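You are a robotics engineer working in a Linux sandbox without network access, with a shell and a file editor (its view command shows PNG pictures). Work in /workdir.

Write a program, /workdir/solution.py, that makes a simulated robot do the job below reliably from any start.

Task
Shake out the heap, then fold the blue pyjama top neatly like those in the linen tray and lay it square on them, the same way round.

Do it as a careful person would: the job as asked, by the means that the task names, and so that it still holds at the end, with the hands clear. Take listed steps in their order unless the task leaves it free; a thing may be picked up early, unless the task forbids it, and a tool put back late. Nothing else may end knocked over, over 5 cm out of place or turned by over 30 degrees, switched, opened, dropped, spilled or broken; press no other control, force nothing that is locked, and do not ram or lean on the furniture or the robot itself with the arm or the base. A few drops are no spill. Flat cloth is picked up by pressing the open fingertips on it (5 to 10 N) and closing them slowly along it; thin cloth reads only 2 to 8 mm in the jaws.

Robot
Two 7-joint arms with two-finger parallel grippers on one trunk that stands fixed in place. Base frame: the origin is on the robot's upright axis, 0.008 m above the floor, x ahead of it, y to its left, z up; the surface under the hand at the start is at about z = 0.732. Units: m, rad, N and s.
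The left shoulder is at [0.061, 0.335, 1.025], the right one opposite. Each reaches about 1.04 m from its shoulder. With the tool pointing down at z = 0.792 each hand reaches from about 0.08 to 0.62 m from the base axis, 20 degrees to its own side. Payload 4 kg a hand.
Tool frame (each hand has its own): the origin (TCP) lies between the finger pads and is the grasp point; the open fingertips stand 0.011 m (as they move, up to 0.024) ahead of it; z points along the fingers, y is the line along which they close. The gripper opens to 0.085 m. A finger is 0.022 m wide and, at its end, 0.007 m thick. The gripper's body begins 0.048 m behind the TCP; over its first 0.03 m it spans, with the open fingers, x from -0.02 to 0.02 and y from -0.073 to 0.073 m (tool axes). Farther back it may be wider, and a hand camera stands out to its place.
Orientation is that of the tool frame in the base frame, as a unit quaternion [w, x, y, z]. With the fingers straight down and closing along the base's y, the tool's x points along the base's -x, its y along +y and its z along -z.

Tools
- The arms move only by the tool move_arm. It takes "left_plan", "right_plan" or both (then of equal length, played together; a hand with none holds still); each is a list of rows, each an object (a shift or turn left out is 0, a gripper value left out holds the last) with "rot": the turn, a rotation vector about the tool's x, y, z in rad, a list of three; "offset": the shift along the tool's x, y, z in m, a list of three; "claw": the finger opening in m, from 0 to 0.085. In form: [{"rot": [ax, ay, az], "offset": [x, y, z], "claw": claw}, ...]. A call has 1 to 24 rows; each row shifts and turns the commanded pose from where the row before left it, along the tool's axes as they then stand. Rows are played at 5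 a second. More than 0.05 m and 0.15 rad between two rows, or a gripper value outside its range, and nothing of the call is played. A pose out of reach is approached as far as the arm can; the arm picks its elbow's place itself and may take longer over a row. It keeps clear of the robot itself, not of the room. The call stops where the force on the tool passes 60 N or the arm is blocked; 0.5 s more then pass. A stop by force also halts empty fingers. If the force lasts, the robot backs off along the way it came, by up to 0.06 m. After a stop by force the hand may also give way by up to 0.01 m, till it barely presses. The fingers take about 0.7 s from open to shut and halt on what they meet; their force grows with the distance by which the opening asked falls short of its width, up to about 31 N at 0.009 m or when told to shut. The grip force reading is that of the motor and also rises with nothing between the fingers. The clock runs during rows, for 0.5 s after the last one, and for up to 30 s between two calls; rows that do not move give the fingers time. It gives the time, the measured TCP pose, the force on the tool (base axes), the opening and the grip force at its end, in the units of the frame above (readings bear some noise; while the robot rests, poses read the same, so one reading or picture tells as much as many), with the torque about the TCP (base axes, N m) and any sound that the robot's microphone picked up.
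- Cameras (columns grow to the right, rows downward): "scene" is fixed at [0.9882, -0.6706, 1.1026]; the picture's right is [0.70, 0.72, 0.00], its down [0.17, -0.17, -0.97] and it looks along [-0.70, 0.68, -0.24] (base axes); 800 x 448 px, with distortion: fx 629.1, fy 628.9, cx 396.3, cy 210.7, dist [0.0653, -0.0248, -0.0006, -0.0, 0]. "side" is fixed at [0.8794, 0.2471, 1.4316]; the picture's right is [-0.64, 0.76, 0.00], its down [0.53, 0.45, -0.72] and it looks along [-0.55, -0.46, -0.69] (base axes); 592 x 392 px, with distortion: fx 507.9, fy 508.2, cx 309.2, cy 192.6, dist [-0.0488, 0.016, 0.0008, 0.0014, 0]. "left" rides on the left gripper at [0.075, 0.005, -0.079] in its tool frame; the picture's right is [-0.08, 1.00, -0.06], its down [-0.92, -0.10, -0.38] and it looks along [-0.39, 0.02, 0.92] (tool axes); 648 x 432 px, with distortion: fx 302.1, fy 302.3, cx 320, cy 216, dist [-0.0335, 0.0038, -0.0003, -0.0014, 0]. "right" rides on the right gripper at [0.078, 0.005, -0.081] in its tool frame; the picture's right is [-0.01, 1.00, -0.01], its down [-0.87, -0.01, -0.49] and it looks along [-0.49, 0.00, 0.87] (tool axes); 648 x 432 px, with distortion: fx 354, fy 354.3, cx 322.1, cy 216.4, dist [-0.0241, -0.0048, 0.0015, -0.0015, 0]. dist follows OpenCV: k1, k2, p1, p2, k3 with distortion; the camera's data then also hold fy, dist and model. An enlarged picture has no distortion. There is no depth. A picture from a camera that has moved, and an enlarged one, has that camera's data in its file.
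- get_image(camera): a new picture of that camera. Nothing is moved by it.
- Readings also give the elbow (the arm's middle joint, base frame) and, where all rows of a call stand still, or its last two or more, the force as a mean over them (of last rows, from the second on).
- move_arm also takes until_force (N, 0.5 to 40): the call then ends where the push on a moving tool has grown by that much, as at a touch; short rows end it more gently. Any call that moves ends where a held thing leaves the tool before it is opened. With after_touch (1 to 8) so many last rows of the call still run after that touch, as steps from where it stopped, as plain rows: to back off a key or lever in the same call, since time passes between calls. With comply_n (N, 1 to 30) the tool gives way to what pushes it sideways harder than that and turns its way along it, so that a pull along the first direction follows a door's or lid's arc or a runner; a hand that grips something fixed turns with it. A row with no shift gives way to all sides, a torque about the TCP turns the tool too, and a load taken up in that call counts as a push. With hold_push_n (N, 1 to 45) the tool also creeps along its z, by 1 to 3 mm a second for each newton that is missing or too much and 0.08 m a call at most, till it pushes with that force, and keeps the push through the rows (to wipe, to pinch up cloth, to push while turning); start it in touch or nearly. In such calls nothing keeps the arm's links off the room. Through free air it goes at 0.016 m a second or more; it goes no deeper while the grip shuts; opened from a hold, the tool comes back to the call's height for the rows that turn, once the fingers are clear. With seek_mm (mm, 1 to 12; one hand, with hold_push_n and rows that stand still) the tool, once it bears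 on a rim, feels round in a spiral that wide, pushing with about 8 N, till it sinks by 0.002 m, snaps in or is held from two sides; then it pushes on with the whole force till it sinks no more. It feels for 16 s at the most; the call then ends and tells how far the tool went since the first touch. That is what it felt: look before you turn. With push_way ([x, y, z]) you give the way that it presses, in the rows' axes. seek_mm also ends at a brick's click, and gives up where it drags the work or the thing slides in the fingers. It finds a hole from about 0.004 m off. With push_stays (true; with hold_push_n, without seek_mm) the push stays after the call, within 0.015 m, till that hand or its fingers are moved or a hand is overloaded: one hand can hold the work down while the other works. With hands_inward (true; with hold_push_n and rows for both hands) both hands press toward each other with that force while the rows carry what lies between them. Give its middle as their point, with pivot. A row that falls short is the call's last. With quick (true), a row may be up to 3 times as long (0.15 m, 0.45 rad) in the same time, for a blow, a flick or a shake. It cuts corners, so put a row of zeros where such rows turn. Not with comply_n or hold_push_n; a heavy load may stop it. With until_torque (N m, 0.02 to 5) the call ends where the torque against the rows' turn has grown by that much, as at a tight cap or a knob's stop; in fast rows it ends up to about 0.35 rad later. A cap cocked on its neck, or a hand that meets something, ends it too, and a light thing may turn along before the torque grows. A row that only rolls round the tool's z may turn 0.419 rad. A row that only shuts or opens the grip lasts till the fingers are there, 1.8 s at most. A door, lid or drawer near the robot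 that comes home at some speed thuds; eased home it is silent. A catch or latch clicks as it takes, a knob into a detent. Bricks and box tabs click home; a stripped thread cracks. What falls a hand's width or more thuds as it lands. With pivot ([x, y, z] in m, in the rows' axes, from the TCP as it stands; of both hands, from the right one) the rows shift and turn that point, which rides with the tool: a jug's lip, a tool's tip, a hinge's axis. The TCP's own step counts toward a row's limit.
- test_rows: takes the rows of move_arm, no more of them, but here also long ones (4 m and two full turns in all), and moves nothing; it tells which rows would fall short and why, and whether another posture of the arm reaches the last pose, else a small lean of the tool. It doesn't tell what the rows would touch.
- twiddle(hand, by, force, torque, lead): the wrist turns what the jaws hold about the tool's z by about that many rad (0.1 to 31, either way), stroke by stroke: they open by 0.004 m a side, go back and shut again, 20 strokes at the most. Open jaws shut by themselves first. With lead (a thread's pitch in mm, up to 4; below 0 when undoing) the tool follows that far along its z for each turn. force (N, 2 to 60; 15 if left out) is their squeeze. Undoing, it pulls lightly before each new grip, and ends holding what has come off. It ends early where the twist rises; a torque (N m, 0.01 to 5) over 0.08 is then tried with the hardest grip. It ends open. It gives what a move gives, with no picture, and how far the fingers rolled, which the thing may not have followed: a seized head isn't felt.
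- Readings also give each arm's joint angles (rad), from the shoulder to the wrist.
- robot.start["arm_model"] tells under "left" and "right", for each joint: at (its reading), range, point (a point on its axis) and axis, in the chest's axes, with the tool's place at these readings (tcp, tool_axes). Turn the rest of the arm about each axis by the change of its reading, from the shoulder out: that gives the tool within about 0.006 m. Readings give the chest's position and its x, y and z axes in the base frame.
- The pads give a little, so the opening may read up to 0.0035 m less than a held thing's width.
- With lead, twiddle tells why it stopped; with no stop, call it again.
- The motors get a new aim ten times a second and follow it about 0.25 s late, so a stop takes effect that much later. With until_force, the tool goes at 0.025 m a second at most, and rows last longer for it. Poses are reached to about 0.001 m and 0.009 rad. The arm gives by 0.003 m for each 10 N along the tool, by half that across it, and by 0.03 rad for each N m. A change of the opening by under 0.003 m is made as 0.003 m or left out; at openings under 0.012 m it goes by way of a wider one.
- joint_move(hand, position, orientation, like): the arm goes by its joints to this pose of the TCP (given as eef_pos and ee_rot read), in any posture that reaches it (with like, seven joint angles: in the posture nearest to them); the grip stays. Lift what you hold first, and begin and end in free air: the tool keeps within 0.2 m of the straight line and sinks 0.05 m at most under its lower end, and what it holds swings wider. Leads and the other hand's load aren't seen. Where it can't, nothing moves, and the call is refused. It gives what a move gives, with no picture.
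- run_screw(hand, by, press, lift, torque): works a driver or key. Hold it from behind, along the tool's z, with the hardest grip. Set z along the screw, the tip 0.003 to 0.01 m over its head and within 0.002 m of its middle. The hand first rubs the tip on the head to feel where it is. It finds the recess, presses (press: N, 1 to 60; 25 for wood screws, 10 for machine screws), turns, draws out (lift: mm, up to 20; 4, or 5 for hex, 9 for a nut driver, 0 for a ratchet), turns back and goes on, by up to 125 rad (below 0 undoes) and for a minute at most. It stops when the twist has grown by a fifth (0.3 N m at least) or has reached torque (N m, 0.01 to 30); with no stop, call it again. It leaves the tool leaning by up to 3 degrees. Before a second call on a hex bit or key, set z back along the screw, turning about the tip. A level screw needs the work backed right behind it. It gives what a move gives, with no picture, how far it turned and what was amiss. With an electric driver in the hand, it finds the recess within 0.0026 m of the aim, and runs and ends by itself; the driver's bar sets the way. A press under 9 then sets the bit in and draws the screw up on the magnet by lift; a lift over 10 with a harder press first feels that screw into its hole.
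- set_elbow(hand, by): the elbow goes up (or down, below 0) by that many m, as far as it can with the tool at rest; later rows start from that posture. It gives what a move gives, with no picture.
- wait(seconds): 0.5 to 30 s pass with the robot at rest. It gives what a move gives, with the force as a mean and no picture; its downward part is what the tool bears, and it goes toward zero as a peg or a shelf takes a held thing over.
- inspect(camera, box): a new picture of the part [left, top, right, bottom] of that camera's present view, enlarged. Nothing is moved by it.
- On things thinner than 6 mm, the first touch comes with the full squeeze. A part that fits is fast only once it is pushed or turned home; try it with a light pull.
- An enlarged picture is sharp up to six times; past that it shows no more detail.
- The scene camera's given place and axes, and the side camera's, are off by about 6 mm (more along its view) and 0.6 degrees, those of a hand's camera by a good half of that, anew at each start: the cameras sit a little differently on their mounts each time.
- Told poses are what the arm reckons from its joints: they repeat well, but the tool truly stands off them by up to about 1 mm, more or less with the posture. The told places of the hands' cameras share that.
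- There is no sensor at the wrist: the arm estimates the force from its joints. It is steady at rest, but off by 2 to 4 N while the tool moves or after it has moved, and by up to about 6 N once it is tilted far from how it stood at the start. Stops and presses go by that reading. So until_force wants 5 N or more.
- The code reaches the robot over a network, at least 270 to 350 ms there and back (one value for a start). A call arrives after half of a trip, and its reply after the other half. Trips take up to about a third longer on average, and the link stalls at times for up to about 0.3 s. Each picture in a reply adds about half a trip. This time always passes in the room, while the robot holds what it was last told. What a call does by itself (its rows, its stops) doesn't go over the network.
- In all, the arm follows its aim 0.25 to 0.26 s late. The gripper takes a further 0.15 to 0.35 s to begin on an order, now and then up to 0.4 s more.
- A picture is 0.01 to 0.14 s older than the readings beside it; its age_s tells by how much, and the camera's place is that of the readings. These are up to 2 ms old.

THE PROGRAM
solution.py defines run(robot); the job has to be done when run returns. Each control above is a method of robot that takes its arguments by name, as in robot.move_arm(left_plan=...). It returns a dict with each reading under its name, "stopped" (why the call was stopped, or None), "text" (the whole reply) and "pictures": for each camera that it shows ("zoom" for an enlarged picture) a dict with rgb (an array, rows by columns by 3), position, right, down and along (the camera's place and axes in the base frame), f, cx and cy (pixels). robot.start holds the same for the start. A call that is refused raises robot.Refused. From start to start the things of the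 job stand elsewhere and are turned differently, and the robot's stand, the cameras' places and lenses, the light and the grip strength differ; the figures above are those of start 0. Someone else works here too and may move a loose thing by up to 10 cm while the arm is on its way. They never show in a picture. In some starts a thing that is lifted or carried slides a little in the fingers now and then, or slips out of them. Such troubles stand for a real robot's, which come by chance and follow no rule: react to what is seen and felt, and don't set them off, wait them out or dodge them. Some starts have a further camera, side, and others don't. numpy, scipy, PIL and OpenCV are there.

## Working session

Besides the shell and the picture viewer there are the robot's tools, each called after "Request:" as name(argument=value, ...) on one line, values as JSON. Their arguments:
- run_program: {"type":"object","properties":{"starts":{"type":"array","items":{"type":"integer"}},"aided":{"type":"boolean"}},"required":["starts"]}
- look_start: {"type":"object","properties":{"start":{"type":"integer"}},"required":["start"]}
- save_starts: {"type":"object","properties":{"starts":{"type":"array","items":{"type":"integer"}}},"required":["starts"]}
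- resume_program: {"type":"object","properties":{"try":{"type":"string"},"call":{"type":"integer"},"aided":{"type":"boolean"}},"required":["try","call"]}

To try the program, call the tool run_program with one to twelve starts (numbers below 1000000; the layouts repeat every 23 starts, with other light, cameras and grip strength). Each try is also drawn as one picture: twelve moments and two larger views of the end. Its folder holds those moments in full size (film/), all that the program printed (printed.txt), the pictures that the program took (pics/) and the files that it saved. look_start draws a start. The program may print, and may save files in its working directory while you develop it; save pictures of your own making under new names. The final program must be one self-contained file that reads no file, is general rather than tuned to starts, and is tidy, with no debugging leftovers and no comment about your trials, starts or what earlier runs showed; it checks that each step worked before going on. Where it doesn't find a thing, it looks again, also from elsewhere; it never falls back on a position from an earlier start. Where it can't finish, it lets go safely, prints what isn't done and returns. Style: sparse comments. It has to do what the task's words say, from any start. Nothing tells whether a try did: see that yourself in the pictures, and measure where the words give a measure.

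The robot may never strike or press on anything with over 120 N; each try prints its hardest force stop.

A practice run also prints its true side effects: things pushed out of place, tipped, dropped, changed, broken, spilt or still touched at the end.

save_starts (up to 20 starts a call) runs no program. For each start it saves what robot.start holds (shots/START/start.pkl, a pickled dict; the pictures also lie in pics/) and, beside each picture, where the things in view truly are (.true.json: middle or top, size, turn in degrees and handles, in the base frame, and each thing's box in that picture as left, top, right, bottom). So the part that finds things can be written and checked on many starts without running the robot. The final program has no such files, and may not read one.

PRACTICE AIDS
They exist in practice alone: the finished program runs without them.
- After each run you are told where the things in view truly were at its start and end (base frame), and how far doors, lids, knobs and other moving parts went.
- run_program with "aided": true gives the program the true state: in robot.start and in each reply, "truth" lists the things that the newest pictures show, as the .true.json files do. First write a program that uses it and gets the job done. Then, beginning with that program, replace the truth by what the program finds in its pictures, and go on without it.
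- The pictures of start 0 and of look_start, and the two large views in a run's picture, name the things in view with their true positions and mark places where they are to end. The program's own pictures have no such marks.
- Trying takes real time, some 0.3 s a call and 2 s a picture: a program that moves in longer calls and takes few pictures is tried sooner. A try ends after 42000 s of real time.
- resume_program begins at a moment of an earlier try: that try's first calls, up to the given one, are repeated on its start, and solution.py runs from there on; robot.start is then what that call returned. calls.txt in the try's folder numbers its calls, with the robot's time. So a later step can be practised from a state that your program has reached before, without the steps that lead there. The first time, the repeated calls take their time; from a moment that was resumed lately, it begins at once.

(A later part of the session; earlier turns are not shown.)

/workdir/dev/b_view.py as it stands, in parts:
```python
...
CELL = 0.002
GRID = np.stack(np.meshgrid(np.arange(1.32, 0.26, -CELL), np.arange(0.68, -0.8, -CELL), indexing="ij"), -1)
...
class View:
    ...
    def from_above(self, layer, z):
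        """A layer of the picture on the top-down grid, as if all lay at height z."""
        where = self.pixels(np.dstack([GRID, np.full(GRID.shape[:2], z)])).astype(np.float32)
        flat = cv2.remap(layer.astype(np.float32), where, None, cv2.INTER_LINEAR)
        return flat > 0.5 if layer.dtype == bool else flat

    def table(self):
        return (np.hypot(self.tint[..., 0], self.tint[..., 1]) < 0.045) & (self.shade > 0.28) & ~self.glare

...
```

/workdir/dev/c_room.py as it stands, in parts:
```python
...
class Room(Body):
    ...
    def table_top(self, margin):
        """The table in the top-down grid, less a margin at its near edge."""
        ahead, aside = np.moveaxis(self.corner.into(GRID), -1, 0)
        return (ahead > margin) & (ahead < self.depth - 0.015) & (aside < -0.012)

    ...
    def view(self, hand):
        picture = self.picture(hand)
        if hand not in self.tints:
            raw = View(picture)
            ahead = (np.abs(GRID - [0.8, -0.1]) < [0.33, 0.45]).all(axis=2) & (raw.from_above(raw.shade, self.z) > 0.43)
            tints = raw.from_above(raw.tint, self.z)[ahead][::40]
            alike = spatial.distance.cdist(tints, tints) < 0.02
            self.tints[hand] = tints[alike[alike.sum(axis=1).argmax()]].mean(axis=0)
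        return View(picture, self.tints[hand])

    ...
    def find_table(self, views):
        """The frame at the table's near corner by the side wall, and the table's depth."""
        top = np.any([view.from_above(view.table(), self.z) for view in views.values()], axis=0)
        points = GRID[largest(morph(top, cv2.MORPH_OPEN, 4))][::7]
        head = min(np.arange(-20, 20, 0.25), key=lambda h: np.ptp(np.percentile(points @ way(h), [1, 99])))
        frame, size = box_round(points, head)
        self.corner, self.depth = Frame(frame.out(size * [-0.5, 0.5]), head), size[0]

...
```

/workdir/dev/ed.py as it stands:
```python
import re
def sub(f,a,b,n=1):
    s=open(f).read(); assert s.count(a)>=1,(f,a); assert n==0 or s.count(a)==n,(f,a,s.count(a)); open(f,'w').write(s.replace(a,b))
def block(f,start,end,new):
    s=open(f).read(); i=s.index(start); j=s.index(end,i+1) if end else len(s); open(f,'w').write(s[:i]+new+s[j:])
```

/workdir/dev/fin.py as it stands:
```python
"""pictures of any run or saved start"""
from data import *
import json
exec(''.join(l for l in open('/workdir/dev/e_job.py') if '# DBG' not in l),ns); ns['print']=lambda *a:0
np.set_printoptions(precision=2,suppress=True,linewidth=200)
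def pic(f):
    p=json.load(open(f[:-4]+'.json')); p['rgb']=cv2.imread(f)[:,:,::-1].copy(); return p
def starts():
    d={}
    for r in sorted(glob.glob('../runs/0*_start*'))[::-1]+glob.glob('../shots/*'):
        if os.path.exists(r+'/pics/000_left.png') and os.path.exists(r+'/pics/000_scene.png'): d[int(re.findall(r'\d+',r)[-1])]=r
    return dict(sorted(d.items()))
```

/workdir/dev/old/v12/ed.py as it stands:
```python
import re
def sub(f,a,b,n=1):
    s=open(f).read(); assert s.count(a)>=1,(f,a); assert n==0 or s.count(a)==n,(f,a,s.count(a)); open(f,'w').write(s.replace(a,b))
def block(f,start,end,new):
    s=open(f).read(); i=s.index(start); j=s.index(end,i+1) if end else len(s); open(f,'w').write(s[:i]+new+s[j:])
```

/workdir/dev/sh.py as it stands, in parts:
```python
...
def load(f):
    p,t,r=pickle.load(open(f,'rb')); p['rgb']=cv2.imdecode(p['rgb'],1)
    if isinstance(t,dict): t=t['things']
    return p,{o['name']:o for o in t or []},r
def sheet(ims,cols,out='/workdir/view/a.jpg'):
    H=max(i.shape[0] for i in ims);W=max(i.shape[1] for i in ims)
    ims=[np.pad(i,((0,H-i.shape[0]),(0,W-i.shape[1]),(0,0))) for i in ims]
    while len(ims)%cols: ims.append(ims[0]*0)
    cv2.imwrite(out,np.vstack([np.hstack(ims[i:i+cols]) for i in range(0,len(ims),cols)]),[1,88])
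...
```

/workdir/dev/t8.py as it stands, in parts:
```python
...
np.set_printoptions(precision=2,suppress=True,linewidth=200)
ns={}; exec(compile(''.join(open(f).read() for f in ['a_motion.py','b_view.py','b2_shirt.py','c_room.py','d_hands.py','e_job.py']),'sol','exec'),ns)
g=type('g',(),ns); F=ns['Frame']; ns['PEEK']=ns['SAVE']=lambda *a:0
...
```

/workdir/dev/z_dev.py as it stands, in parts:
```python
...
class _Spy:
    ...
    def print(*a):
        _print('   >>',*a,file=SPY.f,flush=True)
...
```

Request:
run_program(starts=[143,154,2098,2077,2067,2042,2008,2052,2029,2074,2020,2085], aided=true)

```text
start 143: the program ran to its end; ended at 109 s after 48 calls; force stops 0; side effects: none; picture: runs/044_start143/film.png
truly, at the start (base frame, m): blue pyjama top middle [0.625, -0.078, 0.774], its own corners (two of the hem, then the upper outer ends) [[0.719, -0.053, 0.751], [0.628, -0.063, 0.751], [0.476, -0.03, 0.75], [0.7, -0.138, 0.75]], the middle of its top edge [0.53, -0.063, 0.755], 25% lying open; folded green pyjama top middle [0.676, -0.424, 0.785], turned -65.0 degrees; folded pink pyjama top middle [0.679, -0.433, 0.764], turned -68.0 degrees; linen tray middle [0.677, -0.429, 0.755], turned -67.0 degrees
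truly, at the end (base frame, m): blue pyjama top middle [0.625, -0.078, 0.774], its own corners (two of the hem, then the upper outer ends) [[0.719, -0.053, 0.751], [0.628, -0.063, 0.751], [0.476, -0.03, 0.75], [0.7, -0.138, 0.75]], the middle of its top edge [0.53, -0.063, 0.755], 25% lying open; wash tub middle [0.773, 0.284, 0.794], turned -73.0 degrees
real 119

start 154: the program ran to its end; ended at 116 s after 49 calls; force stops 0; side effects: none; picture: runs/044_start154/film.png
truly, at the start (base frame, m): blue pyjama top middle [0.634, -0.022, 0.768], its own corners (two of the hem, then the upper outer ends) [[0.653, -0.097, 0.739], [0.631, -0.046, 0.74], [0.566, 0.031, 0.739], [0.709, -0.03, 0.739]], the middle of its top edge [0.609, 0.041, 0.748], 19% lying open; folded green pyjama top middle [0.663, -0.348, 0.774], turned -93.0 degrees; folded pink pyjama top middle [0.661, -0.36, 0.753], turned -96.0 degrees; linen tray middle [0.662, -0.353, 0.743], turned -94.0 degrees; wash tub middle [0.789, 0.329, 0.783], turned -89.0 degrees
truly, at the end (base frame, m): blue pyjama top middle [0.634, -0.022, 0.768], its own corners (two of the hem, then the upper outer ends) [[0.653, -0.097, 0.739], [0.631, -0.046, 0.74], [0.566, 0.031, 0.739], [0.709, -0.03, 0.739]], the middle of its top edge [0.609, 0.041, 0.748], 19% lying open; wash tub middle [0.787, 0.33, 0.783], turned -90.0 degrees
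real 128

start 2098: the program ran to its end; ended at 130 s after 58 calls; force stops 0; side effects: none; picture: runs/044_start2098/film.png
truly, at the start (base frame, m): blue pyjama top middle [0.625, -0.078, 0.774], its own corners (two of the hem, then the upper outer ends) [[0.719, -0.053, 0.751], [0.628, -0.063, 0.751], [0.476, -0.03, 0.75], [0.7, -0.138, 0.75]], the middle of its top edge [0.53, -0.063, 0.755], 25% lying open; folded green pyjama top middle [0.676, -0.424, 0.785], turned -65.0 degrees; folded pink pyjama top middle [0.679, -0.433, 0.764], turned -68.0 degrees; linen tray middle [0.677, -0.429, 0.755], turned -67.0 degrees
truly, at the end (base frame, m): blue pyjama top middle [0.625, -0.078, 0.774], its own corners (two of the hem, then the upper outer ends) [[0.719, -0.053, 0.751], [0.628, -0.063, 0.751], [0.476, -0.03, 0.75], [0.7, -0.138, 0.75]], the middle of its top edge [0.53, -0.063, 0.755], 25% lying open; wash tub middle [0.774, 0.279, 0.794], turned -73.0 degrees
real 127

start 2077: the program ran to its end; ended at 109 s after 48 calls; force stops 0; side effects: none; picture: runs/044_start2077/film.png
truly, at the start (base frame, m): blue pyjama top middle [0.603, -0.003, 0.78], its own corners (two of the hem, then the upper outer ends) [[0.588, 0.056, 0.749], [0.609, 0.018, 0.75], [0.638, -0.035, 0.749], [0.489, -0.003, 0.749]], the middle of its top edge [0.64, -0.055, 0.767], 20% lying open; folded green pyjama top middle [0.645, -0.317, 0.784], turned -78.0 degrees; folded pink pyjama top middle [0.648, -0.322, 0.763], turned -80.0 degrees; linen tray middle [0.645, -0.323, 0.754], turned -79.0 degrees
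truly, at the end (base frame, m): blue pyjama top middle [0.603, -0.003, 0.78], its own corners (two of the hem, then the upper outer ends) [[0.588, 0.056, 0.749], [0.609, 0.018, 0.75], [0.638, -0.035, 0.749], [0.489, -0.003, 0.749]], the middle of its top edge [0.64, -0.055, 0.767], 20% lying open; wash tub middle [0.807, 0.403, 0.793], turned -82.0 degrees
real 111

start 2067: the program ran to its end; ended at 115 s after 49 calls; force stops 0; side effects: none; picture: runs/044_start2067/film.png
truly, at the start (base frame, m): blue pyjama top middle [0.603, 0.006, 0.775], its own corners (two of the hem, then the upper outer ends) [[0.55, -0.045, 0.74], [0.571, 0.005, 0.762], [0.656, -0.004, 0.74], [0.566, 0.065, 0.74]], the middle of its top edge [0.61, 0.033, 0.74], 17% lying open; wash tub middle [0.755, 0.36, 0.784], turned -77.0 degrees; folded green pyjama top middle [0.616, -0.398, 0.775], turned -80.0 degrees; folded pink pyjama top middle [0.619, -0.404, 0.754], turned -83.0 degrees
truly, at the end (base frame, m): blue pyjama top middle [0.603, 0.006, 0.775], its own corners (two of the hem, then the upper outer ends) [[0.55, -0.045, 0.74], [0.571, 0.005, 0.762], [0.656, -0.004, 0.74], [0.566, 0.065, 0.74]], the middle of its top edge [0.61, 0.033, 0.74], 17% lying open; wash tub middle [0.757, 0.363, 0.784], turned -78.0 degrees
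real 116

start 2042: the program ran to its end; ended at 64 s after 21 calls; force stops 0; side effects: none; picture: runs/044_start2042/film.png
truly, at the start (base frame, m): blue pyjama top middle [0.657, -0.081, 0.776], its own corners (two of the hem, then the upper outer ends) [[0.627, -0.108, 0.747], [0.666, -0.096, 0.786], [0.693, -0.189, 0.747], [0.599, -0.009, 0.747]], the middle of its top edge [0.733, -0.116, 0.751], 19% lying open; folded green pyjama top middle [0.632, -0.445, 0.782], turned -112.0 degrees; folded pink pyjama top middle [0.627, -0.45, 0.761], turned -115.0 degrees; linen tray middle [0.629, -0.449, 0.751], turned -114.0 degrees
truly, at the end (base frame, m): blue pyjama top middle [0.657, -0.081, 0.776], its own corners (two of the hem, then the upper outer ends) [[0.627, -0.108, 0.747], [0.666, -0.096, 0.786], [0.693, -0.189, 0.747], [0.599, -0.009, 0.747]], the middle of its top edge [0.733, -0.116, 0.751], 19% lying open
n.py", line 1293, in run
    try: _run(SPY)
         ~~~~^^^^^
  File "solution.py", line 1251, in run
    b.find_pile(b.survey().values())
                ~~~~~~~~^^
  File "solution.py", line 552, in survey
    self.feel_table(views)
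    ~~~~~~~~~~~~~~~^^^^^^^
  File "solution.py", line 583, in feel_table
    raise Stuck("the table top was not felt")
<run_path>.Stuck: the table top was not felt

real 59

start 2008: the program ran to its end; ended at 115 s after 49 calls; force stops 0; side effects: none; picture: runs/044_start2008/film.png
truly, at the start (base frame, m): blue pyjama top middle [0.603, -0.003, 0.78], its own corners (two of the hem, then the upper outer ends) [[0.588, 0.056, 0.749], [0.609, 0.018, 0.75], [0.638, -0.035, 0.749], [0.489, -0.003, 0.749]], the middle of its top edge [0.64, -0.055, 0.767], 20% lying open; folded green pyjama top middle [0.645, -0.318, 0.784], turned -78.0 degrees; folded pink pyjama top middle [0.648, -0.322, 0.763], turned -80.0 degrees; linen tray middle [0.645, -0.323, 0.754], turned -79.0 degrees
truly, at the end (base frame, m): blue pyjama top middle [0.603, -0.003, 0.78], its own corners (two of the hem, then the upper outer ends) [[0.588, 0.056, 0.749], [0.609, 0.018, 0.75], [0.638, -0.035, 0.749], [0.489, -0.003, 0.749]], the middle of its top edge [0.64, -0.055, 0.767], 20% lying open; wash tub middle [0.802, 0.411, 0.793], turned -83.0 degrees
real 125

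start 2052: the program ran to its end; ended at 133 s after 57 calls; force stops 0; side effects: none; picture: runs/044_start2052/film.png
truly, at the start (base frame, m): blue pyjama top middle [0.625, -0.078, 0.774], its own corners (two of the hem, then the upper outer ends) [[0.719, -0.053, 0.751], [0.628, -0.063, 0.751], [0.476, -0.03, 0.75], [0.7, -0.138, 0.75]], the middle of its top edge [0.53, -0.063, 0.755], 25% lying open; folded green pyjama top middle [0.676, -0.424, 0.785], turned -65.0 degrees; folded pink pyjama top middle [0.679, -0.433, 0.764], turned -68.0 degrees; linen tray middle [0.677, -0.429, 0.755], turned -67.0 degrees
truly, at the end (base frame, m): blue pyjama top middle [0.625, -0.078, 0.774], its own corners (two of the hem, then the upper outer ends) [[0.719, -0.053, 0.751], [0.628, -0.063, 0.751], [0.476, -0.03, 0.75], [0.7, -0.138, 0.75]], the middle of its top edge [0.53, -0.063, 0.755], 25% lying open; wash tub middle [0.777, 0.281, 0.794], turned -73.0 degrees
real 130

start 2029: the program ran to its end; ended at 111 s after 48 calls; force stops 0; side effects: none; picture: runs/044_start2029/film.png
truly, at the start (base frame, m): blue pyjama top middle [0.625, -0.078, 0.774], its own corners (two of the hem, then the upper outer ends) [[0.719, -0.053, 0.751], [0.628, -0.063, 0.751], [0.476, -0.03, 0.75], [0.7, -0.138, 0.75]], the middle of its top edge [0.53, -0.063, 0.755], 25% lying open; folded green pyjama top middle [0.676, -0.424, 0.785], turned -65.0 degrees; folded pink pyjama top middle [0.679, -0.433, 0.764], turned -68.0 degrees; linen tray middle [0.677, -0.429, 0.755], turned -67.0 degrees; wash tub middle [0.771, 0.28, 0.794], turned -72.0 degrees
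truly, at the end (base frame, m): blue pyjama top middle [0.625, -0.078, 0.774], its own corners (two of the hem, then the upper outer ends) [[0.719, -0.053, 0.751], [0.628, -0.063, 0.751], [0.476, -0.03, 0.75], [0.7, -0.138, 0.75]], the middle of its top edge [0.53, -0.063, 0.755], 25% lying open; wash tub middle [0.771, 0.279, 0.794], turned -74.0 degrees
real 122

start 2074: the program ran to its end; ended at 169 s after 72 calls; force stops 0; side effects: none; picture: runs/044_start2074/film.png
truly, at the start (base frame, m): blue pyjama top middle [0.589, -0.024, 0.767], its own corners (two of the hem, then the upper outer ends) [[0.644, 0.014, 0.74], [0.575, -0.023, 0.74], [0.522, -0.119, 0.74], [0.468, -0.038, 0.745]], the middle of its top edge [0.604, -0.049, 0.784], 21% lying open; folded green pyjama top middle [0.608, -0.401, 0.775], turned -88.0 degrees; folded pink pyjama top middle [0.609, -0.408, 0.754], turned -90.0 degrees; linen tray middle [0.607, -0.406, 0.744], turned -89.0 degrees
truly, at the end (base frame, m): blue pyjama top middle [0.589, -0.024, 0.767], its own corners (two of the hem, then the upper outer ends) [[0.644, 0.014, 0.74], [0.575, -0.023, 0.74], [0.522, -0.119, 0.74], [0.468, -0.038, 0.745]], the middle of its top edge [0.604, -0.049, 0.784], 21% lying open; wash tub middle [0.807, 0.304, 0.784], turned -88.0 degrees
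real 169

start 2020: the program ran to its end; ended at 120 s after 50 calls; force stops 0; side effects: none; picture: runs/044_start2020/film.png
truly, at the start (base frame, m): blue pyjama top middle [0.607, -0.072, 0.768], its own corners (two of the hem, then the upper outer ends) [[0.545, -0.07, 0.741], [0.579, -0.08, 0.741], [0.688, -0.146, 0.741], [0.506, -0.07, 0.74]], the middle of its top edge [0.676, -0.07, 0.743], 20% lying open
truly, at the end (base frame, m): blue pyjama top middle [0.607, -0.072, 0.768], its own corners (two of the hem, then the upper outer ends) [[0.545, -0.07, 0.741], [0.579, -0.08, 0.741], [0.688, -0.146, 0.741], [0.506, -0.07, 0.74]], the middle of its top edge [0.676, -0.07, 0.743], 20% lying open; wash tub middle [0.78, 0.277, 0.784], turned -106.0 degrees
real 133

start 2085: the program ran to its end; ended at 108 s after 49 calls; force stops 0; side effects: none; picture: runs/044_start2085/film.png
truly, at the start (base frame, m): blue pyjama top middle [0.667, -0.034, 0.773], its own corners (two of the hem, then the upper outer ends) [[0.732, -0.039, 0.745], [0.651, -0.033, 0.745], [0.583, 0.032, 0.744], [0.712, -0.122, 0.744]], the middle of its top edge [0.566, -0.027, 0.748], 22% lying open; folded green pyjama top middle [0.637, -0.364, 0.779], turned -91.0 degrees; folded pink pyjama top middle [0.636, -0.376, 0.758], turned -93.0 degrees; linen tray middle [0.636, -0.369, 0.749], turned -92.0 degrees; wash tub middle [0.799, 0.296, 0.788], turned -67.0 degrees
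truly, at the end (base frame, m): blue pyjama top middle [0.667, -0.034, 0.773], its own corners (two of the hem, then the upper outer ends) [[0.732, -0.039, 0.745], [0.651, -0.033, 0.745], [0.583, 0.032, 0.744], [0.712, -0.122, 0.744]], the middle of its top edge [0.566, -0.027, 0.748], 22% lying open; wash tub middle [0.8, 0.293, 0.788], turned -68.0 degrees
real 111
```

```bash
cd /workdir/dev; for r in ../runs/044_start*; do echo $r; grep '>>' $r/log.txt | cut -c1-150; done; cut -c1-170 ../runs/044_start2042/log.txt | head -30; ls ../runs/044_start2042/
```

```text
../runs/044_start143
   >> table [0.404 0.491] 0.25 0.7992283575386965 0.7488 pile [ 0.672 -0.421] 25.505346341841726 [0.212 0.176] 0.04294026121031336
   >> tub [0.771 0.285] 17.75 [0.253 0.322]
   >> tub [1.017 0.263] 0.75 [0.215 0.321]
   >> top 0.033804 None
   >> tray [ 0.675 -0.424] 23.505346341841726 [0.303 0.263]
   >> tub [1.017 0.263] 0.25 [0.214 0.322]
   >> tub [0.773 0.289] 16.75 [0.254 0.324]
../runs/044_start154
   >> table [0.407 0.497] 0.5 0.8034076002708987 0.7381 pile [ 0.663 -0.345] -2.606197262551964 [0.213 0.176] 0.04980898592377314
   >> tub [0.792 0.315] 1.0 [0.253 0.293]
   >> tub [1.025 0.313] 0.0 [0.21  0.294]
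   >> top 0.026439999999999998 None
   >> tray [ 0.664 -0.351] -4.106197262551964 [0.309 0.267]
   >> tub [1.025 0.313] 0.0 [0.21  0.294]
   >> tub [0.789 0.315] 0.0 [0.254 0.29 ]
../runs/044_start2008
   >> table [0.357 0.533] 5.5 0.8028859123548846 0.7488 pile [ 0.639 -0.319] 12.530075268903166 [0.213 0.177] 0.037573598374233685
   >> tub [0.808 0.393] 7.5 [0.258 0.29 ]
   >> tub [0.987 0.403] 5.5 [0.215 0.298]
   >> top 0.029976 None
   >> tray [ 0.641 -0.324] 11.030075268903166 [0.299 0.26 ]
   >> tub [0.987 0.403] 5.5 [0.215 0.298]
   >> tub [0.804 0.391] 6.0 [0.259 0.289]
../runs/044_start2020
   >> table [0.381 0.465] 1.0 0.8072266018373287 0.7394 pile [ 0.659 -0.45 ] -13.717675990773351 [0.21  0.175] 0.04692181401662787
   >> tub [0.781 0.278] -16.0 [0.255 0.326]
   >> tub [1.002 0.267] 1.0 [0.214 0.324]
   >> top 0.028419999999999997 None
   >> tray [ 0.659 -0.456] -15.717675990773351 [0.3  0.26]
   >> tub [1.002 0.267] 1.0 [0.214 0.324]
   >> tub [0.777 0.279] -16.0 [0.256 0.325]
../runs/044_start2029
   >> table [0.408 0.49 ] 0.0 0.8100000000000007 0.7493 pile [ 0.678 -0.425] 25.340532370283483 [0.213 0.176] 0.04144718103022238
   >> tub [0.767 0.282] 17.5 [0.256 0.327]
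   >> tub [1.02  0.251] 0.0 [0.228 0.322]
   >> top 0.033988 None
   >> tray [ 0.682 -0.427] 23.340532370283483 [0.304 0.264]
   >> tub [1.02 0.25] 0.0 [0.228 0.32 ]
   >> tub [0.767 0.281] 16.5 [0.256 0.327]
../runs/044_start2042
   >> Traceback (most recent call last):
../runs/044_start2052
   >> table [0.414 0.488] -0.25 0.8004129872028489 0.7492 pile [ 0.674 -0.422] 25.13147698545765 [0.213 0.176] 0.04506277432446737
   >> tub [0.775 0.282] 17.25 [0.258 0.328]
   >> tub [1.019 0.252] -0.25 [0.227 0.325]
   >> top 0.034792 None
   >> tray [ 0.678 -0.427] 23.63147698545765 [0.303 0.263]
   >> tub [1.018 0.251] -0.25 [0.228 0.326]
   >> tub [1.018 0.251] -0.25 [0.228 0.326]
   >> tub [0.78  0.283] 17.25 [0.258 0.327]
../runs/044_start2067
   >> table [0.329 0.5  ] 6.5 0.8083128978651543 0.7383 pile [ 0.615 -0.397] 10.650442342178227 [0.212 0.175] 0.04596580334505407
   >> tub [0.759 0.36 ] 12.5 [0.252 0.313]
   >> tub [0.968 0.375] 6.5 [0.211 0.312]
   >> top 0.025155999999999998 [0.629 0.001]
   >> tray [ 0.618 -0.402] 8.650442342178227 [0.304 0.264]
   >> tub [0.968 0.374] 6.5 [0.212 0.312]
   >> tub [0.761 0.362] 12.5 [0.251 0.312]
../runs/044_start2074
   >> table [0.416 0.507] -0.75 0.7995865748605222 0.7394 pile [ 0.605 -0.397] 3.1894629988209124 [0.213 0.177] 0.03672125359263645
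   >> tub [0.809 0.305] 3.75 [0.255 0.324]
   >> tub [1.025 0.29 ] -0.75 [0.214 0.323]
   >> top 0.026827999999999998 None
   >> tray [ 0.605 -0.401] 1.1894629988209124 [0.301 0.261]
   >> tub [1.025 0.29 ] -0.75 [0.214 0.323]
   >> tub [1.025 0.29 ] -0.75 [0.214 0.323]
   >> tub [1.025 0.29 ] -0.75 [0.214 0.323]
   >> tub [1.025 0.29 ] -0.75 [0.214 0.323]
   >> tub [0.81  0.302] 2.25 [0.255 0.324]
../runs/044_start2077
   >> table [0.356 0.541] 5.25 0.8025451917354225 0.7477 pile [ 0.64  -0.318] 13.042393142504071 [0.214 0.177] 0.040214942555328315
   >> tub [0.809 0.395] 8.25 [0.262 0.302]
   >> tub [0.983 0.399] 5.25 [0.22  0.313]
   >> top 0.029684 None
   >> tray [ 0.642 -0.322] 11.042393142504071 [0.304 0.264]
   >> tub [0.982 0.4  ] 5.25 [0.22  0.313]
   >> tub [0.81  0.391] 7.75 [0.262 0.309]
../runs/044_start2085
   >> table [0.369 0.488] 3.0 0.806722239307933 0.7431 pile [ 0.64  -0.361] -0.3769572264587948 [0.212 0.174] 0.04371706132164799
   >> tub [0.797 0.292] 22.5 [0.253 0.323]
   >> tub [1.001 0.265] 3.0 [0.21  0.323]
   >> top 0.029748 None
   >> tray [ 0.641 -0.365] -1.8769572264587948 [0.305 0.264]
   >> tub [1.001 0.265] 3.0 [0.211 0.322]
   >> tub [0.798 0.288] 21.5 [0.253 0.324]
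../runs/044_start2098
   >> table [0.405 0.483] 0.5 0.7981126091492947 0.7491 pile [ 0.674 -0.423] 25.25404471937506 [0.213 0.176] 0.04021263772947803
   >> tub [0.774 0.281] 17.5 [0.255 0.327]
   >> tub [1.014 0.253] 0.0 [0.22  0.326]
   >> top 0.032976 None
   >> tray [ 0.678 -0.426] 23.25404471937506 [0.303 0.263]
   >> tub [1.014 0.253] 0.0 [0.22  0.318]
   >> tub [1.014 0.253] 0.0 [0.22  0.326]
   >> tub [0.777 0.28 ] 17.0 [0.255 0.327]
#1 [1s] t=None get_image camera=left
#2 [2s] t=None get_image camera=right
#3 [8s] t=8.8 joint_move hand=right | R [ 0.553 -0.249  1.332] F[ 0.7 -0.2 -1.3] w85.1 ey-0.33 q[ 0.4  0.   0.2  1.1  0.2  1.3 -0.2]
#4 [15s] t=18.1 joint_move hand=left | L [0.55  0.194 1.33 ] F[-1.  -1.  -3.5] w85.1 ey0.32 q[ 0.5  0.1  0.   1.1  0.3  1.3 -0.4]
#5 [16s] t=None get_image camera=left
#6 [17s] t=None get_image camera=right
#7 [21s] t=23.4 move_arm left_plan=8 quick=True | L [0.343 0.395 0.803] F[ 0.3 -0.1 -1.9] w0.0 ey0.34 q[-0.   0.4  0.2  2.3 -0.3  0.4  1.3]
#8 [27s] t=29.8 move_arm left_plan=24 until_force=7 | L [0.345 0.395 0.731] F[ 0.6  0.5 -2. ] w0.0 ey0.38 q[-0.2  0.7  0.1  2.4 -0.3  0.1  1.3]
#9 [28s] t=31.3 move_arm left_plan=2 quick=True | L [0.346 0.396 0.878] F[1.9 0.1 0.1] w0.0 ey0.34 q[-0.1  0.2  0.2  2.2 -0.1  0.7  1.1]
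#10 [30s] t=34.0 move_arm left_plan=4 quick=True | L [0.551 0.192 1.279] F[-0.1 -0.9 -4.1] w84.7 ey0.33 q[ 0.3  0.1 -0.2  1.3  0.3  1.2 -0.5]
#11 [31s] t=None get_image camera=left
#12 [34s] t=37.5 move_arm left_plan=7 quick=True | L [0.348 0.386 0.802] F[ 0.3  0.  -0.8] w0.0 ey0.36 q[-0.1  0.4  0.1  2.3 -0.1  0.4  1.1]
#13 [40s] t=43.2 move_arm left_plan=24 until_force=7 | L [0.349 0.383 0.733] F[ 0.2  0.5 -1.5] w0.0 ey0.38 q[-0.2  0.7  0.   2.4 -0.1  0.1  1.1]
#14 [41s] t=44.6 move_arm left_plan=2 quick=True | L [0.348 0.381 0.878] F[ 0.   1.6 -2. ] w0.0 ey0.34 q[-0.1  0.2  0.2  2.2 -0.1  0.7  1. ]
#15 [44s] t=47.8 move_arm left_plan=4 quick=True | L [0.55  0.196 1.28 ] F[-1.2 -0.9 -2.8] w85.1 ey0.33 q[ 0.3  0.  -0.2  1.3  0.3  1.2 -0.5]
#16 [45s] t=None get_image camera=left
#17 [48s] t=52.0 move_arm left_plan=7 quick=True | L [0.357 0.383 0.803] F[-0.2  1.6 -1.4] w0.0 ey0.36 q[-0.1  0.4  0.1  2.3 -0.1  0.4  1.1]
#18 [54s] t=58.4 move_arm left_plan=24 until_force=7 | L [0.356 0.387 0.73 ] F[ 0.5  0.7 -2.2] w0.0 ey0.38 q[-0.2  0.7  0.   2.3 -0.1  0.1  1.1]
#19 [55s] t=60.0 move_arm left_plan=2 quick=True | L [0.357 0.385 0.878] F[ 0.1 -0.3 -3. ] w0.0 ey0.34 q[-0.1  0.2  0.2  2.2 -0.1  0.7  1. ]
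#20 [58s] t=63.2 move_arm left_plan=4 quick=True | L [0.551 0.195 1.279] F[-2.3 -0.6 -4. ] w85.1 ey0.33 q[ 0.3  0.  -0.2  1.3  0.3  1.2 -0.5]
#21 [59s] t=None get_image camera=left
   >> Traceback (most recent call last):
  File "solution.py", line 1293, in run
    try: _run(SPY)
         ~~~~^^^^^
  File "solution.py", line 1251, in run
    b.find_pile(b.survey().values())
                ~~~~~~~~^^
  File "solution.py", line 552, in survey
    self.feel_table(views)
calls.txt
film
film.png
log.txt
pics
printed.txt
shot_001_left.pkl
shot_002_right.pkl
shot_005_left.pkl
shot_006_right.pkl
shot_011_left.pkl
shot_016_left.pkl
shot_021_left.pkl
solution.py
```

```bash
cd /workdir/dev; sed -n '44,80p' ../runs/044_start2074/log.txt | cut -c1-210; python3 - <<'E'
from fin import *
r='../runs/044_start2042/'
ims=[]
for n in ('005_left','006_right','011_left'):
    p=load(r+f'shot_{n}.pkl')[0]
    b=ns['Job'].__new__(ns['Job']); b.z=.738; b.tints={}; b.picture=lambda c:p
    v=b.view('left'); print(b.tints,np.median(v.light))
    im=v.rgb[:,:,::-1].copy(); o=im.copy(); o[v.glare]=(0,0,255); o[v.table()]=(0,160,0); ims.append(cv2.resize(np.vstack([im,o]),None,fx=.7,fy=.7))
sheet(ims,3)
E
```

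```text
#38 [95s] t=90.6 joint_move hand=right | R [ 0.5  -0.38  1.24] F[-0.5 -1.1  0.5] w85.1 ey-0.34 q[ 0.  -0.1  0.2  1.4 -0.1  1.3  0.2]
#39 [96s] t=None get_image camera=left
#40 [98s] t=93.7 move_arm left_plan=2 right_plan=2 quick=True | L [0.768 0.287 1.178] F[-1.1  0.5 -2.7] w85.1 ey0.30 q[ 0.1  0.6  0.2  0.7 -0.1  1.3 -0. ] | R [ 0.499 -0.38   1.239] F[-0.6 -0.1  1.3] w85.1 ey-0
#41 [99s] t=None get_image camera=left
   >> tub [1.025 0.29 ] -0.75 [0.214 0.323]
#42 [101s] t=96.3 move_arm left_plan=4 quick=True | L [0.953 0.135 0.877] F[-1.   0.3 -2.3] w45.1 ey0.19 q[ 0.4  1.2  0.3  0.7 -0.   0.4 -0.3]
#43 [104s] t=99.8 move_arm left_plan=7 until_force=8 | L [0.982 0.131 0.839] F[-1.6 -0.7 -1. ] w45.1 ey0.19 q[ 0.4  1.3  0.3  0.6 -0.1  0.4 -0.4]
#44 [105s] t=101.7 move_arm left_plan=3 | L [0.962 0.13  0.918] F[-1.   1.2 -3.4] w40.0 ey0.19 q[ 0.4  1.2  0.3  0.7 -0.   0.5 -0.3]
#45 [108s] t=104.8 move_arm left_plan=4 right_plan=4 quick=True | L [0.588 0.299 1.175] F[-1.7  0.1 -0.9] w85.1 ey0.32 q[ 0.3  0.1  0.2  1.5  0.   1.  -0.1] | R [ 0.5   -0.38   1.239] F[ 0.3 -0.2 -0.1] w85.1 ey
#46 [109s] t=None get_image camera=left
#47 [111s] t=108.0 move_arm left_plan=2 right_plan=2 quick=True | L [0.766 0.288 1.18 ] F[-1.4  1.  -2.4] w85.1 ey0.29 q[ 0.2  0.6  0.3  0.7 -0.2  1.3  0. ] | R [ 0.5  -0.38  1.24] F[-0.4 -1.6 -0.4] w85.1 ey-0.
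#48 [112s] t=None get_image camera=left
   >> tub [1.025 0.29 ] -0.75 [0.214 0.323]
#49 [114s] t=110.6 move_arm left_plan=4 quick=True | L [0.955 0.136 0.876] F[-0.8 -0.5 -3.7] w45.1 ey0.19 q[ 0.4  1.2  0.4  0.7 -0.1  0.5 -0.3]
#50 [117s] t=114.8 move_arm left_plan=7 until_force=8 | L [0.983 0.13  0.842] F[-1.4  0.4 -0.6] w45.1 ey0.19 q[ 0.4  1.3  0.4  0.6 -0.1  0.4 -0.3]
#51 [119s] t=116.7 move_arm left_plan=3 | L [0.962 0.13  0.918] F[-1.8  1.5 -5.5] w40.3 ey0.19 q[ 0.4  1.2  0.4  0.7 -0.1  0.4 -0.3]
#52 [121s] t=119.7 move_arm left_plan=4 right_plan=4 quick=True | L [0.588 0.3   1.177] F[-0.1  1.7 -0.7] w85.1 ey0.32 q[ 0.3  0.1  0.3  1.4 -0.   1.  -0. ] | R [ 0.5   -0.38   1.239] F[-0.6  1.6  1.3] w85.1 ey
#53 [122s] t=None get_image camera=left
#54 [124s] t=122.8 move_arm left_plan=2 right_plan=2 quick=True | L [0.767 0.288 1.179] F[-0.6  0.5 -1.3] w85.1 ey0.29 q[ 0.2  0.6  0.3  0.7 -0.2  1.3  0. ] | R [ 0.5   -0.38   1.239] F[0.1 0.1 0.3] w85.1 ey-0.
#55 [125s] t=None get_image camera=left
   >> tub [1.025 0.29 ] -0.75 [0.214 0.323]
#56 [127s] t=125.5 move_arm left_plan=4 quick=True | L [0.956 0.134 0.88 ] F[-0.3  1.3 -3.5] w45.1 ey0.18 q[ 0.4  1.2  0.4  0.7 -0.2  0.5 -0.2]
#57 [129s] t=129.1 move_arm left_plan=7 until_force=8 | L [0.983 0.13  0.838] F[-1.8  0.3 -1.8] w45.1 ey0.18 q[ 0.4  1.3  0.5  0.5 -0.2  0.4 -0.3]
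#58 [131s] t=131.0 move_arm left_plan=3 | L [0.961 0.131 0.916] F[-1.5  0.1 -3.8] w40.3 ey0.18 q[ 0.4  1.2  0.4  0.7 -0.2  0.5 -0.2]
#59 [133s] t=134.0 move_arm left_plan=4 right_plan=4 quick=True | L [0.59  0.302 1.176] F[-1.5 -1.9 -1.5] w85.1 ey0.31 q[ 0.4  0.1  0.5  1.5 -0.1  1.   0. ] | R [ 0.5   -0.379  1.24 ] F[ 0.3 -0.6  1.6] w85.1 ey
#60 [134s] t=None get_image camera=left
#61 [136s] t=137.2 move_arm left_plan=2 right_plan=2 quick=True | L [0.766 0.288 1.179] F[-1.3  0.8 -3.2] w85.1 ey0.28 q[ 0.2  0.6  0.4  0.7 -0.3  1.3  0.1] | R [ 0.5   -0.38   1.239] F[ 0.7 -0.2  1.2] w85.1 ey
#62 [137s] t=None get_image camera=left
   >> tub [1.025 0.29 ] -0.75 [0.214 0.323]
#63 [139s] t=139.8 move_arm left_plan=4 quick=True | L [0.957 0.136 0.886] F[-1.9  0.7 -4.7] w45.1 ey0.17 q[ 0.4  1.2  0.5  0.7 -0.3  0.5 -0.2]
#64 [142s] t=144.3 move_arm left_plan=8 until_force=8 | L [0.982 0.13  0.83 ] F[-2.3 -0.1 -1.7] w45.1 ey0.18 q[ 0.4  1.4  0.5  0.5 -0.3  0.4 -0.2]
#65 [144s] t=146.6 move_arm left_plan=2 | L [0.981 0.13  0.83 ] F[-0.5  1.3 -2.4] w3.9 ey0.18 q[ 0.4  1.4  0.5  0.6 -0.3  0.4 -0.2]
#66 [158s] t=156.6 move_arm left_plan=16 until_force=20 | L [0.757 0.143 0.829] F[3.1 0.4 9. ] w3.9 ey0.11 q[ 0.7  0.9  0.5  1.7 -0.4 -0.2 -0.2]
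#67 [162s] t=160.3 move_arm left_plan=3 | L [0.735 0.144 0.899] F[-1.   0.7 -1.4] w40.0 ey0.12 q[ 0.8  0.8  0.6  1.7 -0.4 -0.1 -0.2]
#68 [163s] t=162.5 move_arm left_plan=3 right_plan=3 quick=True | L [0.587 0.3   1.178] F[-0.6 -0.6 -1.4] w85.1 ey0.30 q[ 0.7  0.1  0.7  1.5 -0.1  1.   0. ] | R [ 0.5   -0.38   1.239] F[ 1.  -0.4  0.4] w85.1 ey
#69 [165s] t=165.4 joint_move hand=left | L [0.589 0.3   1.177] F[-0.3  1.1 -1.3] w85.1 ey0.33 q[ 0.1  0.1  0.1  1.4  0.   1.  -0.1]
#70 [166s] t=None get_image camera=left
{'left': array([-0.,  0.], dtype=float32)} 254.66275
{'left': array([-0.06, -0.  ], dtype=float32)} 171.91278
{'left': array([-0.  ,  0.01], dtype=float32)} 254.5893
```

View /workdir/view/a.jpg

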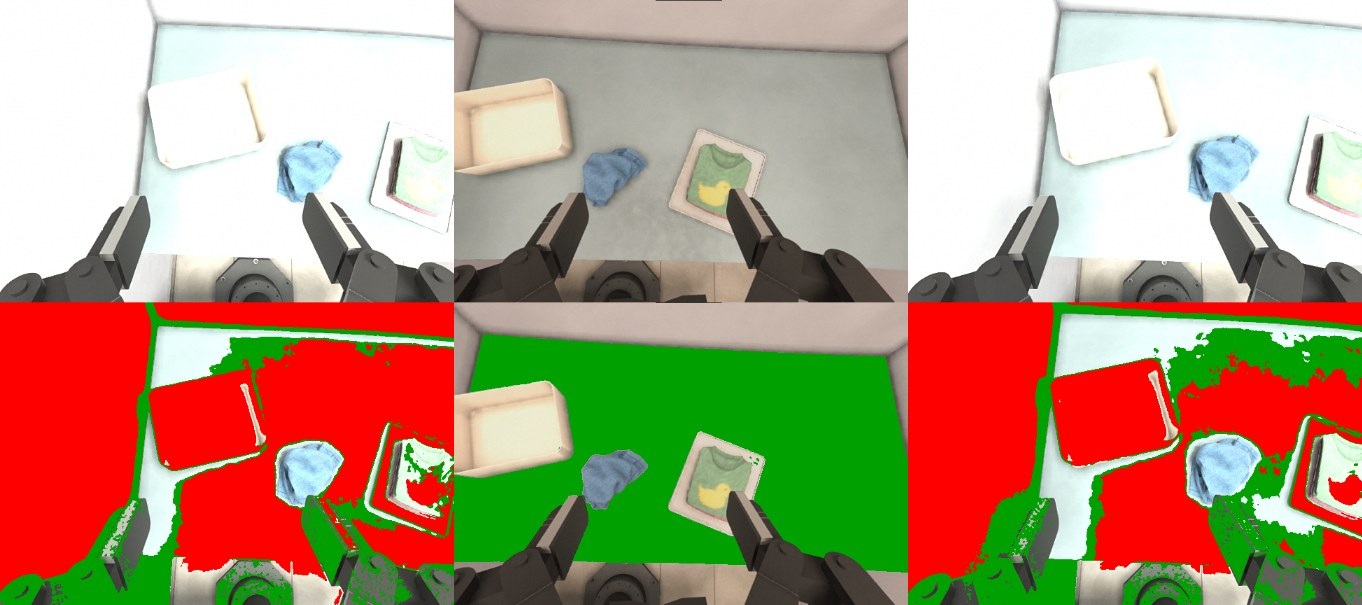

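```bash
cd /workdir/dev; python3 - <<'E'
from ed import *
sub('c_room.py','''            ahead = (np.abs(GRID - [0.8, -0.1]) < [0.33, 0.45]).all(axis=2) & (raw.from_above(raw.shade, self.z) > 0.43)
''','''            lit = raw.from_above((raw.shade > 0.43) & (raw.light < 252), self.z)
            ahead = lit & (np.abs(GRID - [0.8, 0]) < [0.33, 0.45]).all(axis=2)
''')
E
python3 - <<'E'
from fin import *
ims=[]
for r in sorted(glob.glob('../runs/044*'))+sorted(glob.glob('../runs/*start93'))[-1:]+sorted(glob.glob('../runs/*start84'))[-1:]+['../runs/038_start151']:
    fs=sorted(glob.glob(r+'/pics/*_left.png')+glob.glob(r+'/pics/*_right.png'),key=lambda f:int(os.path.basename(f).split('_')[0]))[4:6]
    b=ns['Job'].__new__(ns['Job']); b.z=.738; b.tints={}; V={}
    for f in fs:
        h=f.split('_')[-1][:-4]; b.picture=lambda c:pic(f); V[h]=b.view(h)
    b.find_table(V)
    print(r,b.tints,b.corner.origin,b.corner.head,round(b.depth,3),[round((v.from_above(v.glare,b.z)&b.table_top(0)).sum()*CELL**2,2) for v in V.values()])
    if r[-4:] in('2042','2067'):
      for v in V.values():
        im=v.rgb[:,:,::-1].copy(); o=im.copy(); o[v.glare]=(0,0,255); o[v.table()]=(0,160,0); ims.append(cv2.resize(np.vstack([im,o]),None,fx=.55,fy=.55))
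sheet(ims,4)
E
```

```text
../runs/044_start143 {'left': array([0.09, 0.07], dtype=float32), 'right': array([0.01, 0.15], dtype=float32)} [0.4 0.5] 0.0 0.814 [np.float64(0.0), np.float64(0.02)]
../runs/044_start154 {'left': array([-0.01,  0.06], dtype=float32), 'right': array([0.01, 0.1 ], dtype=float32)} [0.4  0.49] 0.75 0.805 [np.float64(0.0), np.float64(0.05)]
../runs/044_start2008 {'left': array([0.14, 0.06], dtype=float32), 'right': array([0.13, 0.16], dtype=float32)} [0.35 0.54] 5.75 0.814 [np.float64(0.0), np.float64(0.0)]
../runs/044_start2020 {'left': array([-0.07,  0.11], dtype=float32), 'right': array([-0.07,  0.02], dtype=float32)} [0.38 0.47] 1.0 0.81 [np.float64(0.0), np.float64(0.12)]
../runs/044_start2029 {'left': array([-0.07, -0.08], dtype=float32), 'right': array([-0.03,  0.07], dtype=float32)} [0.4 0.5] 0.5 0.827 [np.float64(0.0), np.float64(0.0)]
../runs/044_start2042 {'left': array([-0.02,  0.09], dtype=float32), 'right': array([-0.06, -0.  ], dtype=float32)} [0.41 0.45] -2.5 0.811 [np.float64(0.56), np.float64(0.0)]
../runs/044_start2052 {'left': array([-0.15, -0.04], dtype=float32), 'right': array([-0.08,  0.07], dtype=float32)} [0.41 0.5 ] -0.5 0.816 [np.float64(0.0), np.float64(0.0)]
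../runs/044_start2067 {'left': array([-0.02,  0.03], dtype=float32), 'right': array([-0.08,  0.11], dtype=float32)} [0.33 0.5 ] 6.5 0.808 [np.float64(0.0), np.float64(0.08)]
../runs/044_start2074 {'left': array([0.04, 0.07], dtype=float32), 'right': array([0.03, 0.03], dtype=float32)} [0.42 0.51] -0.75 0.801 [np.float64(0.0), np.float64(0.0)]
../runs/044_start2077 {'left': array([ 0.02, -0.  ], dtype=float32), 'right': array([-0.03, -0.03], dtype=float32)} [0.35 0.54] 5.25 0.818 [np.float64(0.0), np.float64(0.0)]
../runs/044_start2085 {'left': array([0.01, 0.05], dtype=float32), 'right': array([0.12, 0.05], dtype=float32)} [0.36 0.49] 3.25 0.815 [np.float64(0.0), np.float64(0.0)]
../runs/044_start2098 {'left': array([ 0.01, -0.01], dtype=float32), 'right': array([-0.06,  0.12], dtype=float32)} [0.42 0.5 ] -0.75 0.823 [np.float64(0.08), np.float64(0.02)]
../runs/024_start93 {'left': array([-0.05,  0.01], dtype=float32), 'right': array([-0.03, -0.07], dtype=float32)} [0.4  0.46] -0.75 0.811 [np.float64(0.12), np.float64(0.0)]
../runs/024_start84 {'left': array([-0.02,  0.02], dtype=float32), 'right': array([0.07, 0.08], dtype=float32)} [0.37 0.5 ] 3.0 0.809 [np.float64(0.0), np.float64(0.07)]
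../runs/038_start151 {'left': array([-0.1 ,  0.04], dtype=float32), 'right': array([-0.06,  0.1 ], dtype=float32)} [0.32 0.53] 7.25 0.796 [np.float64(0.02), np.float64(0.03)]
```

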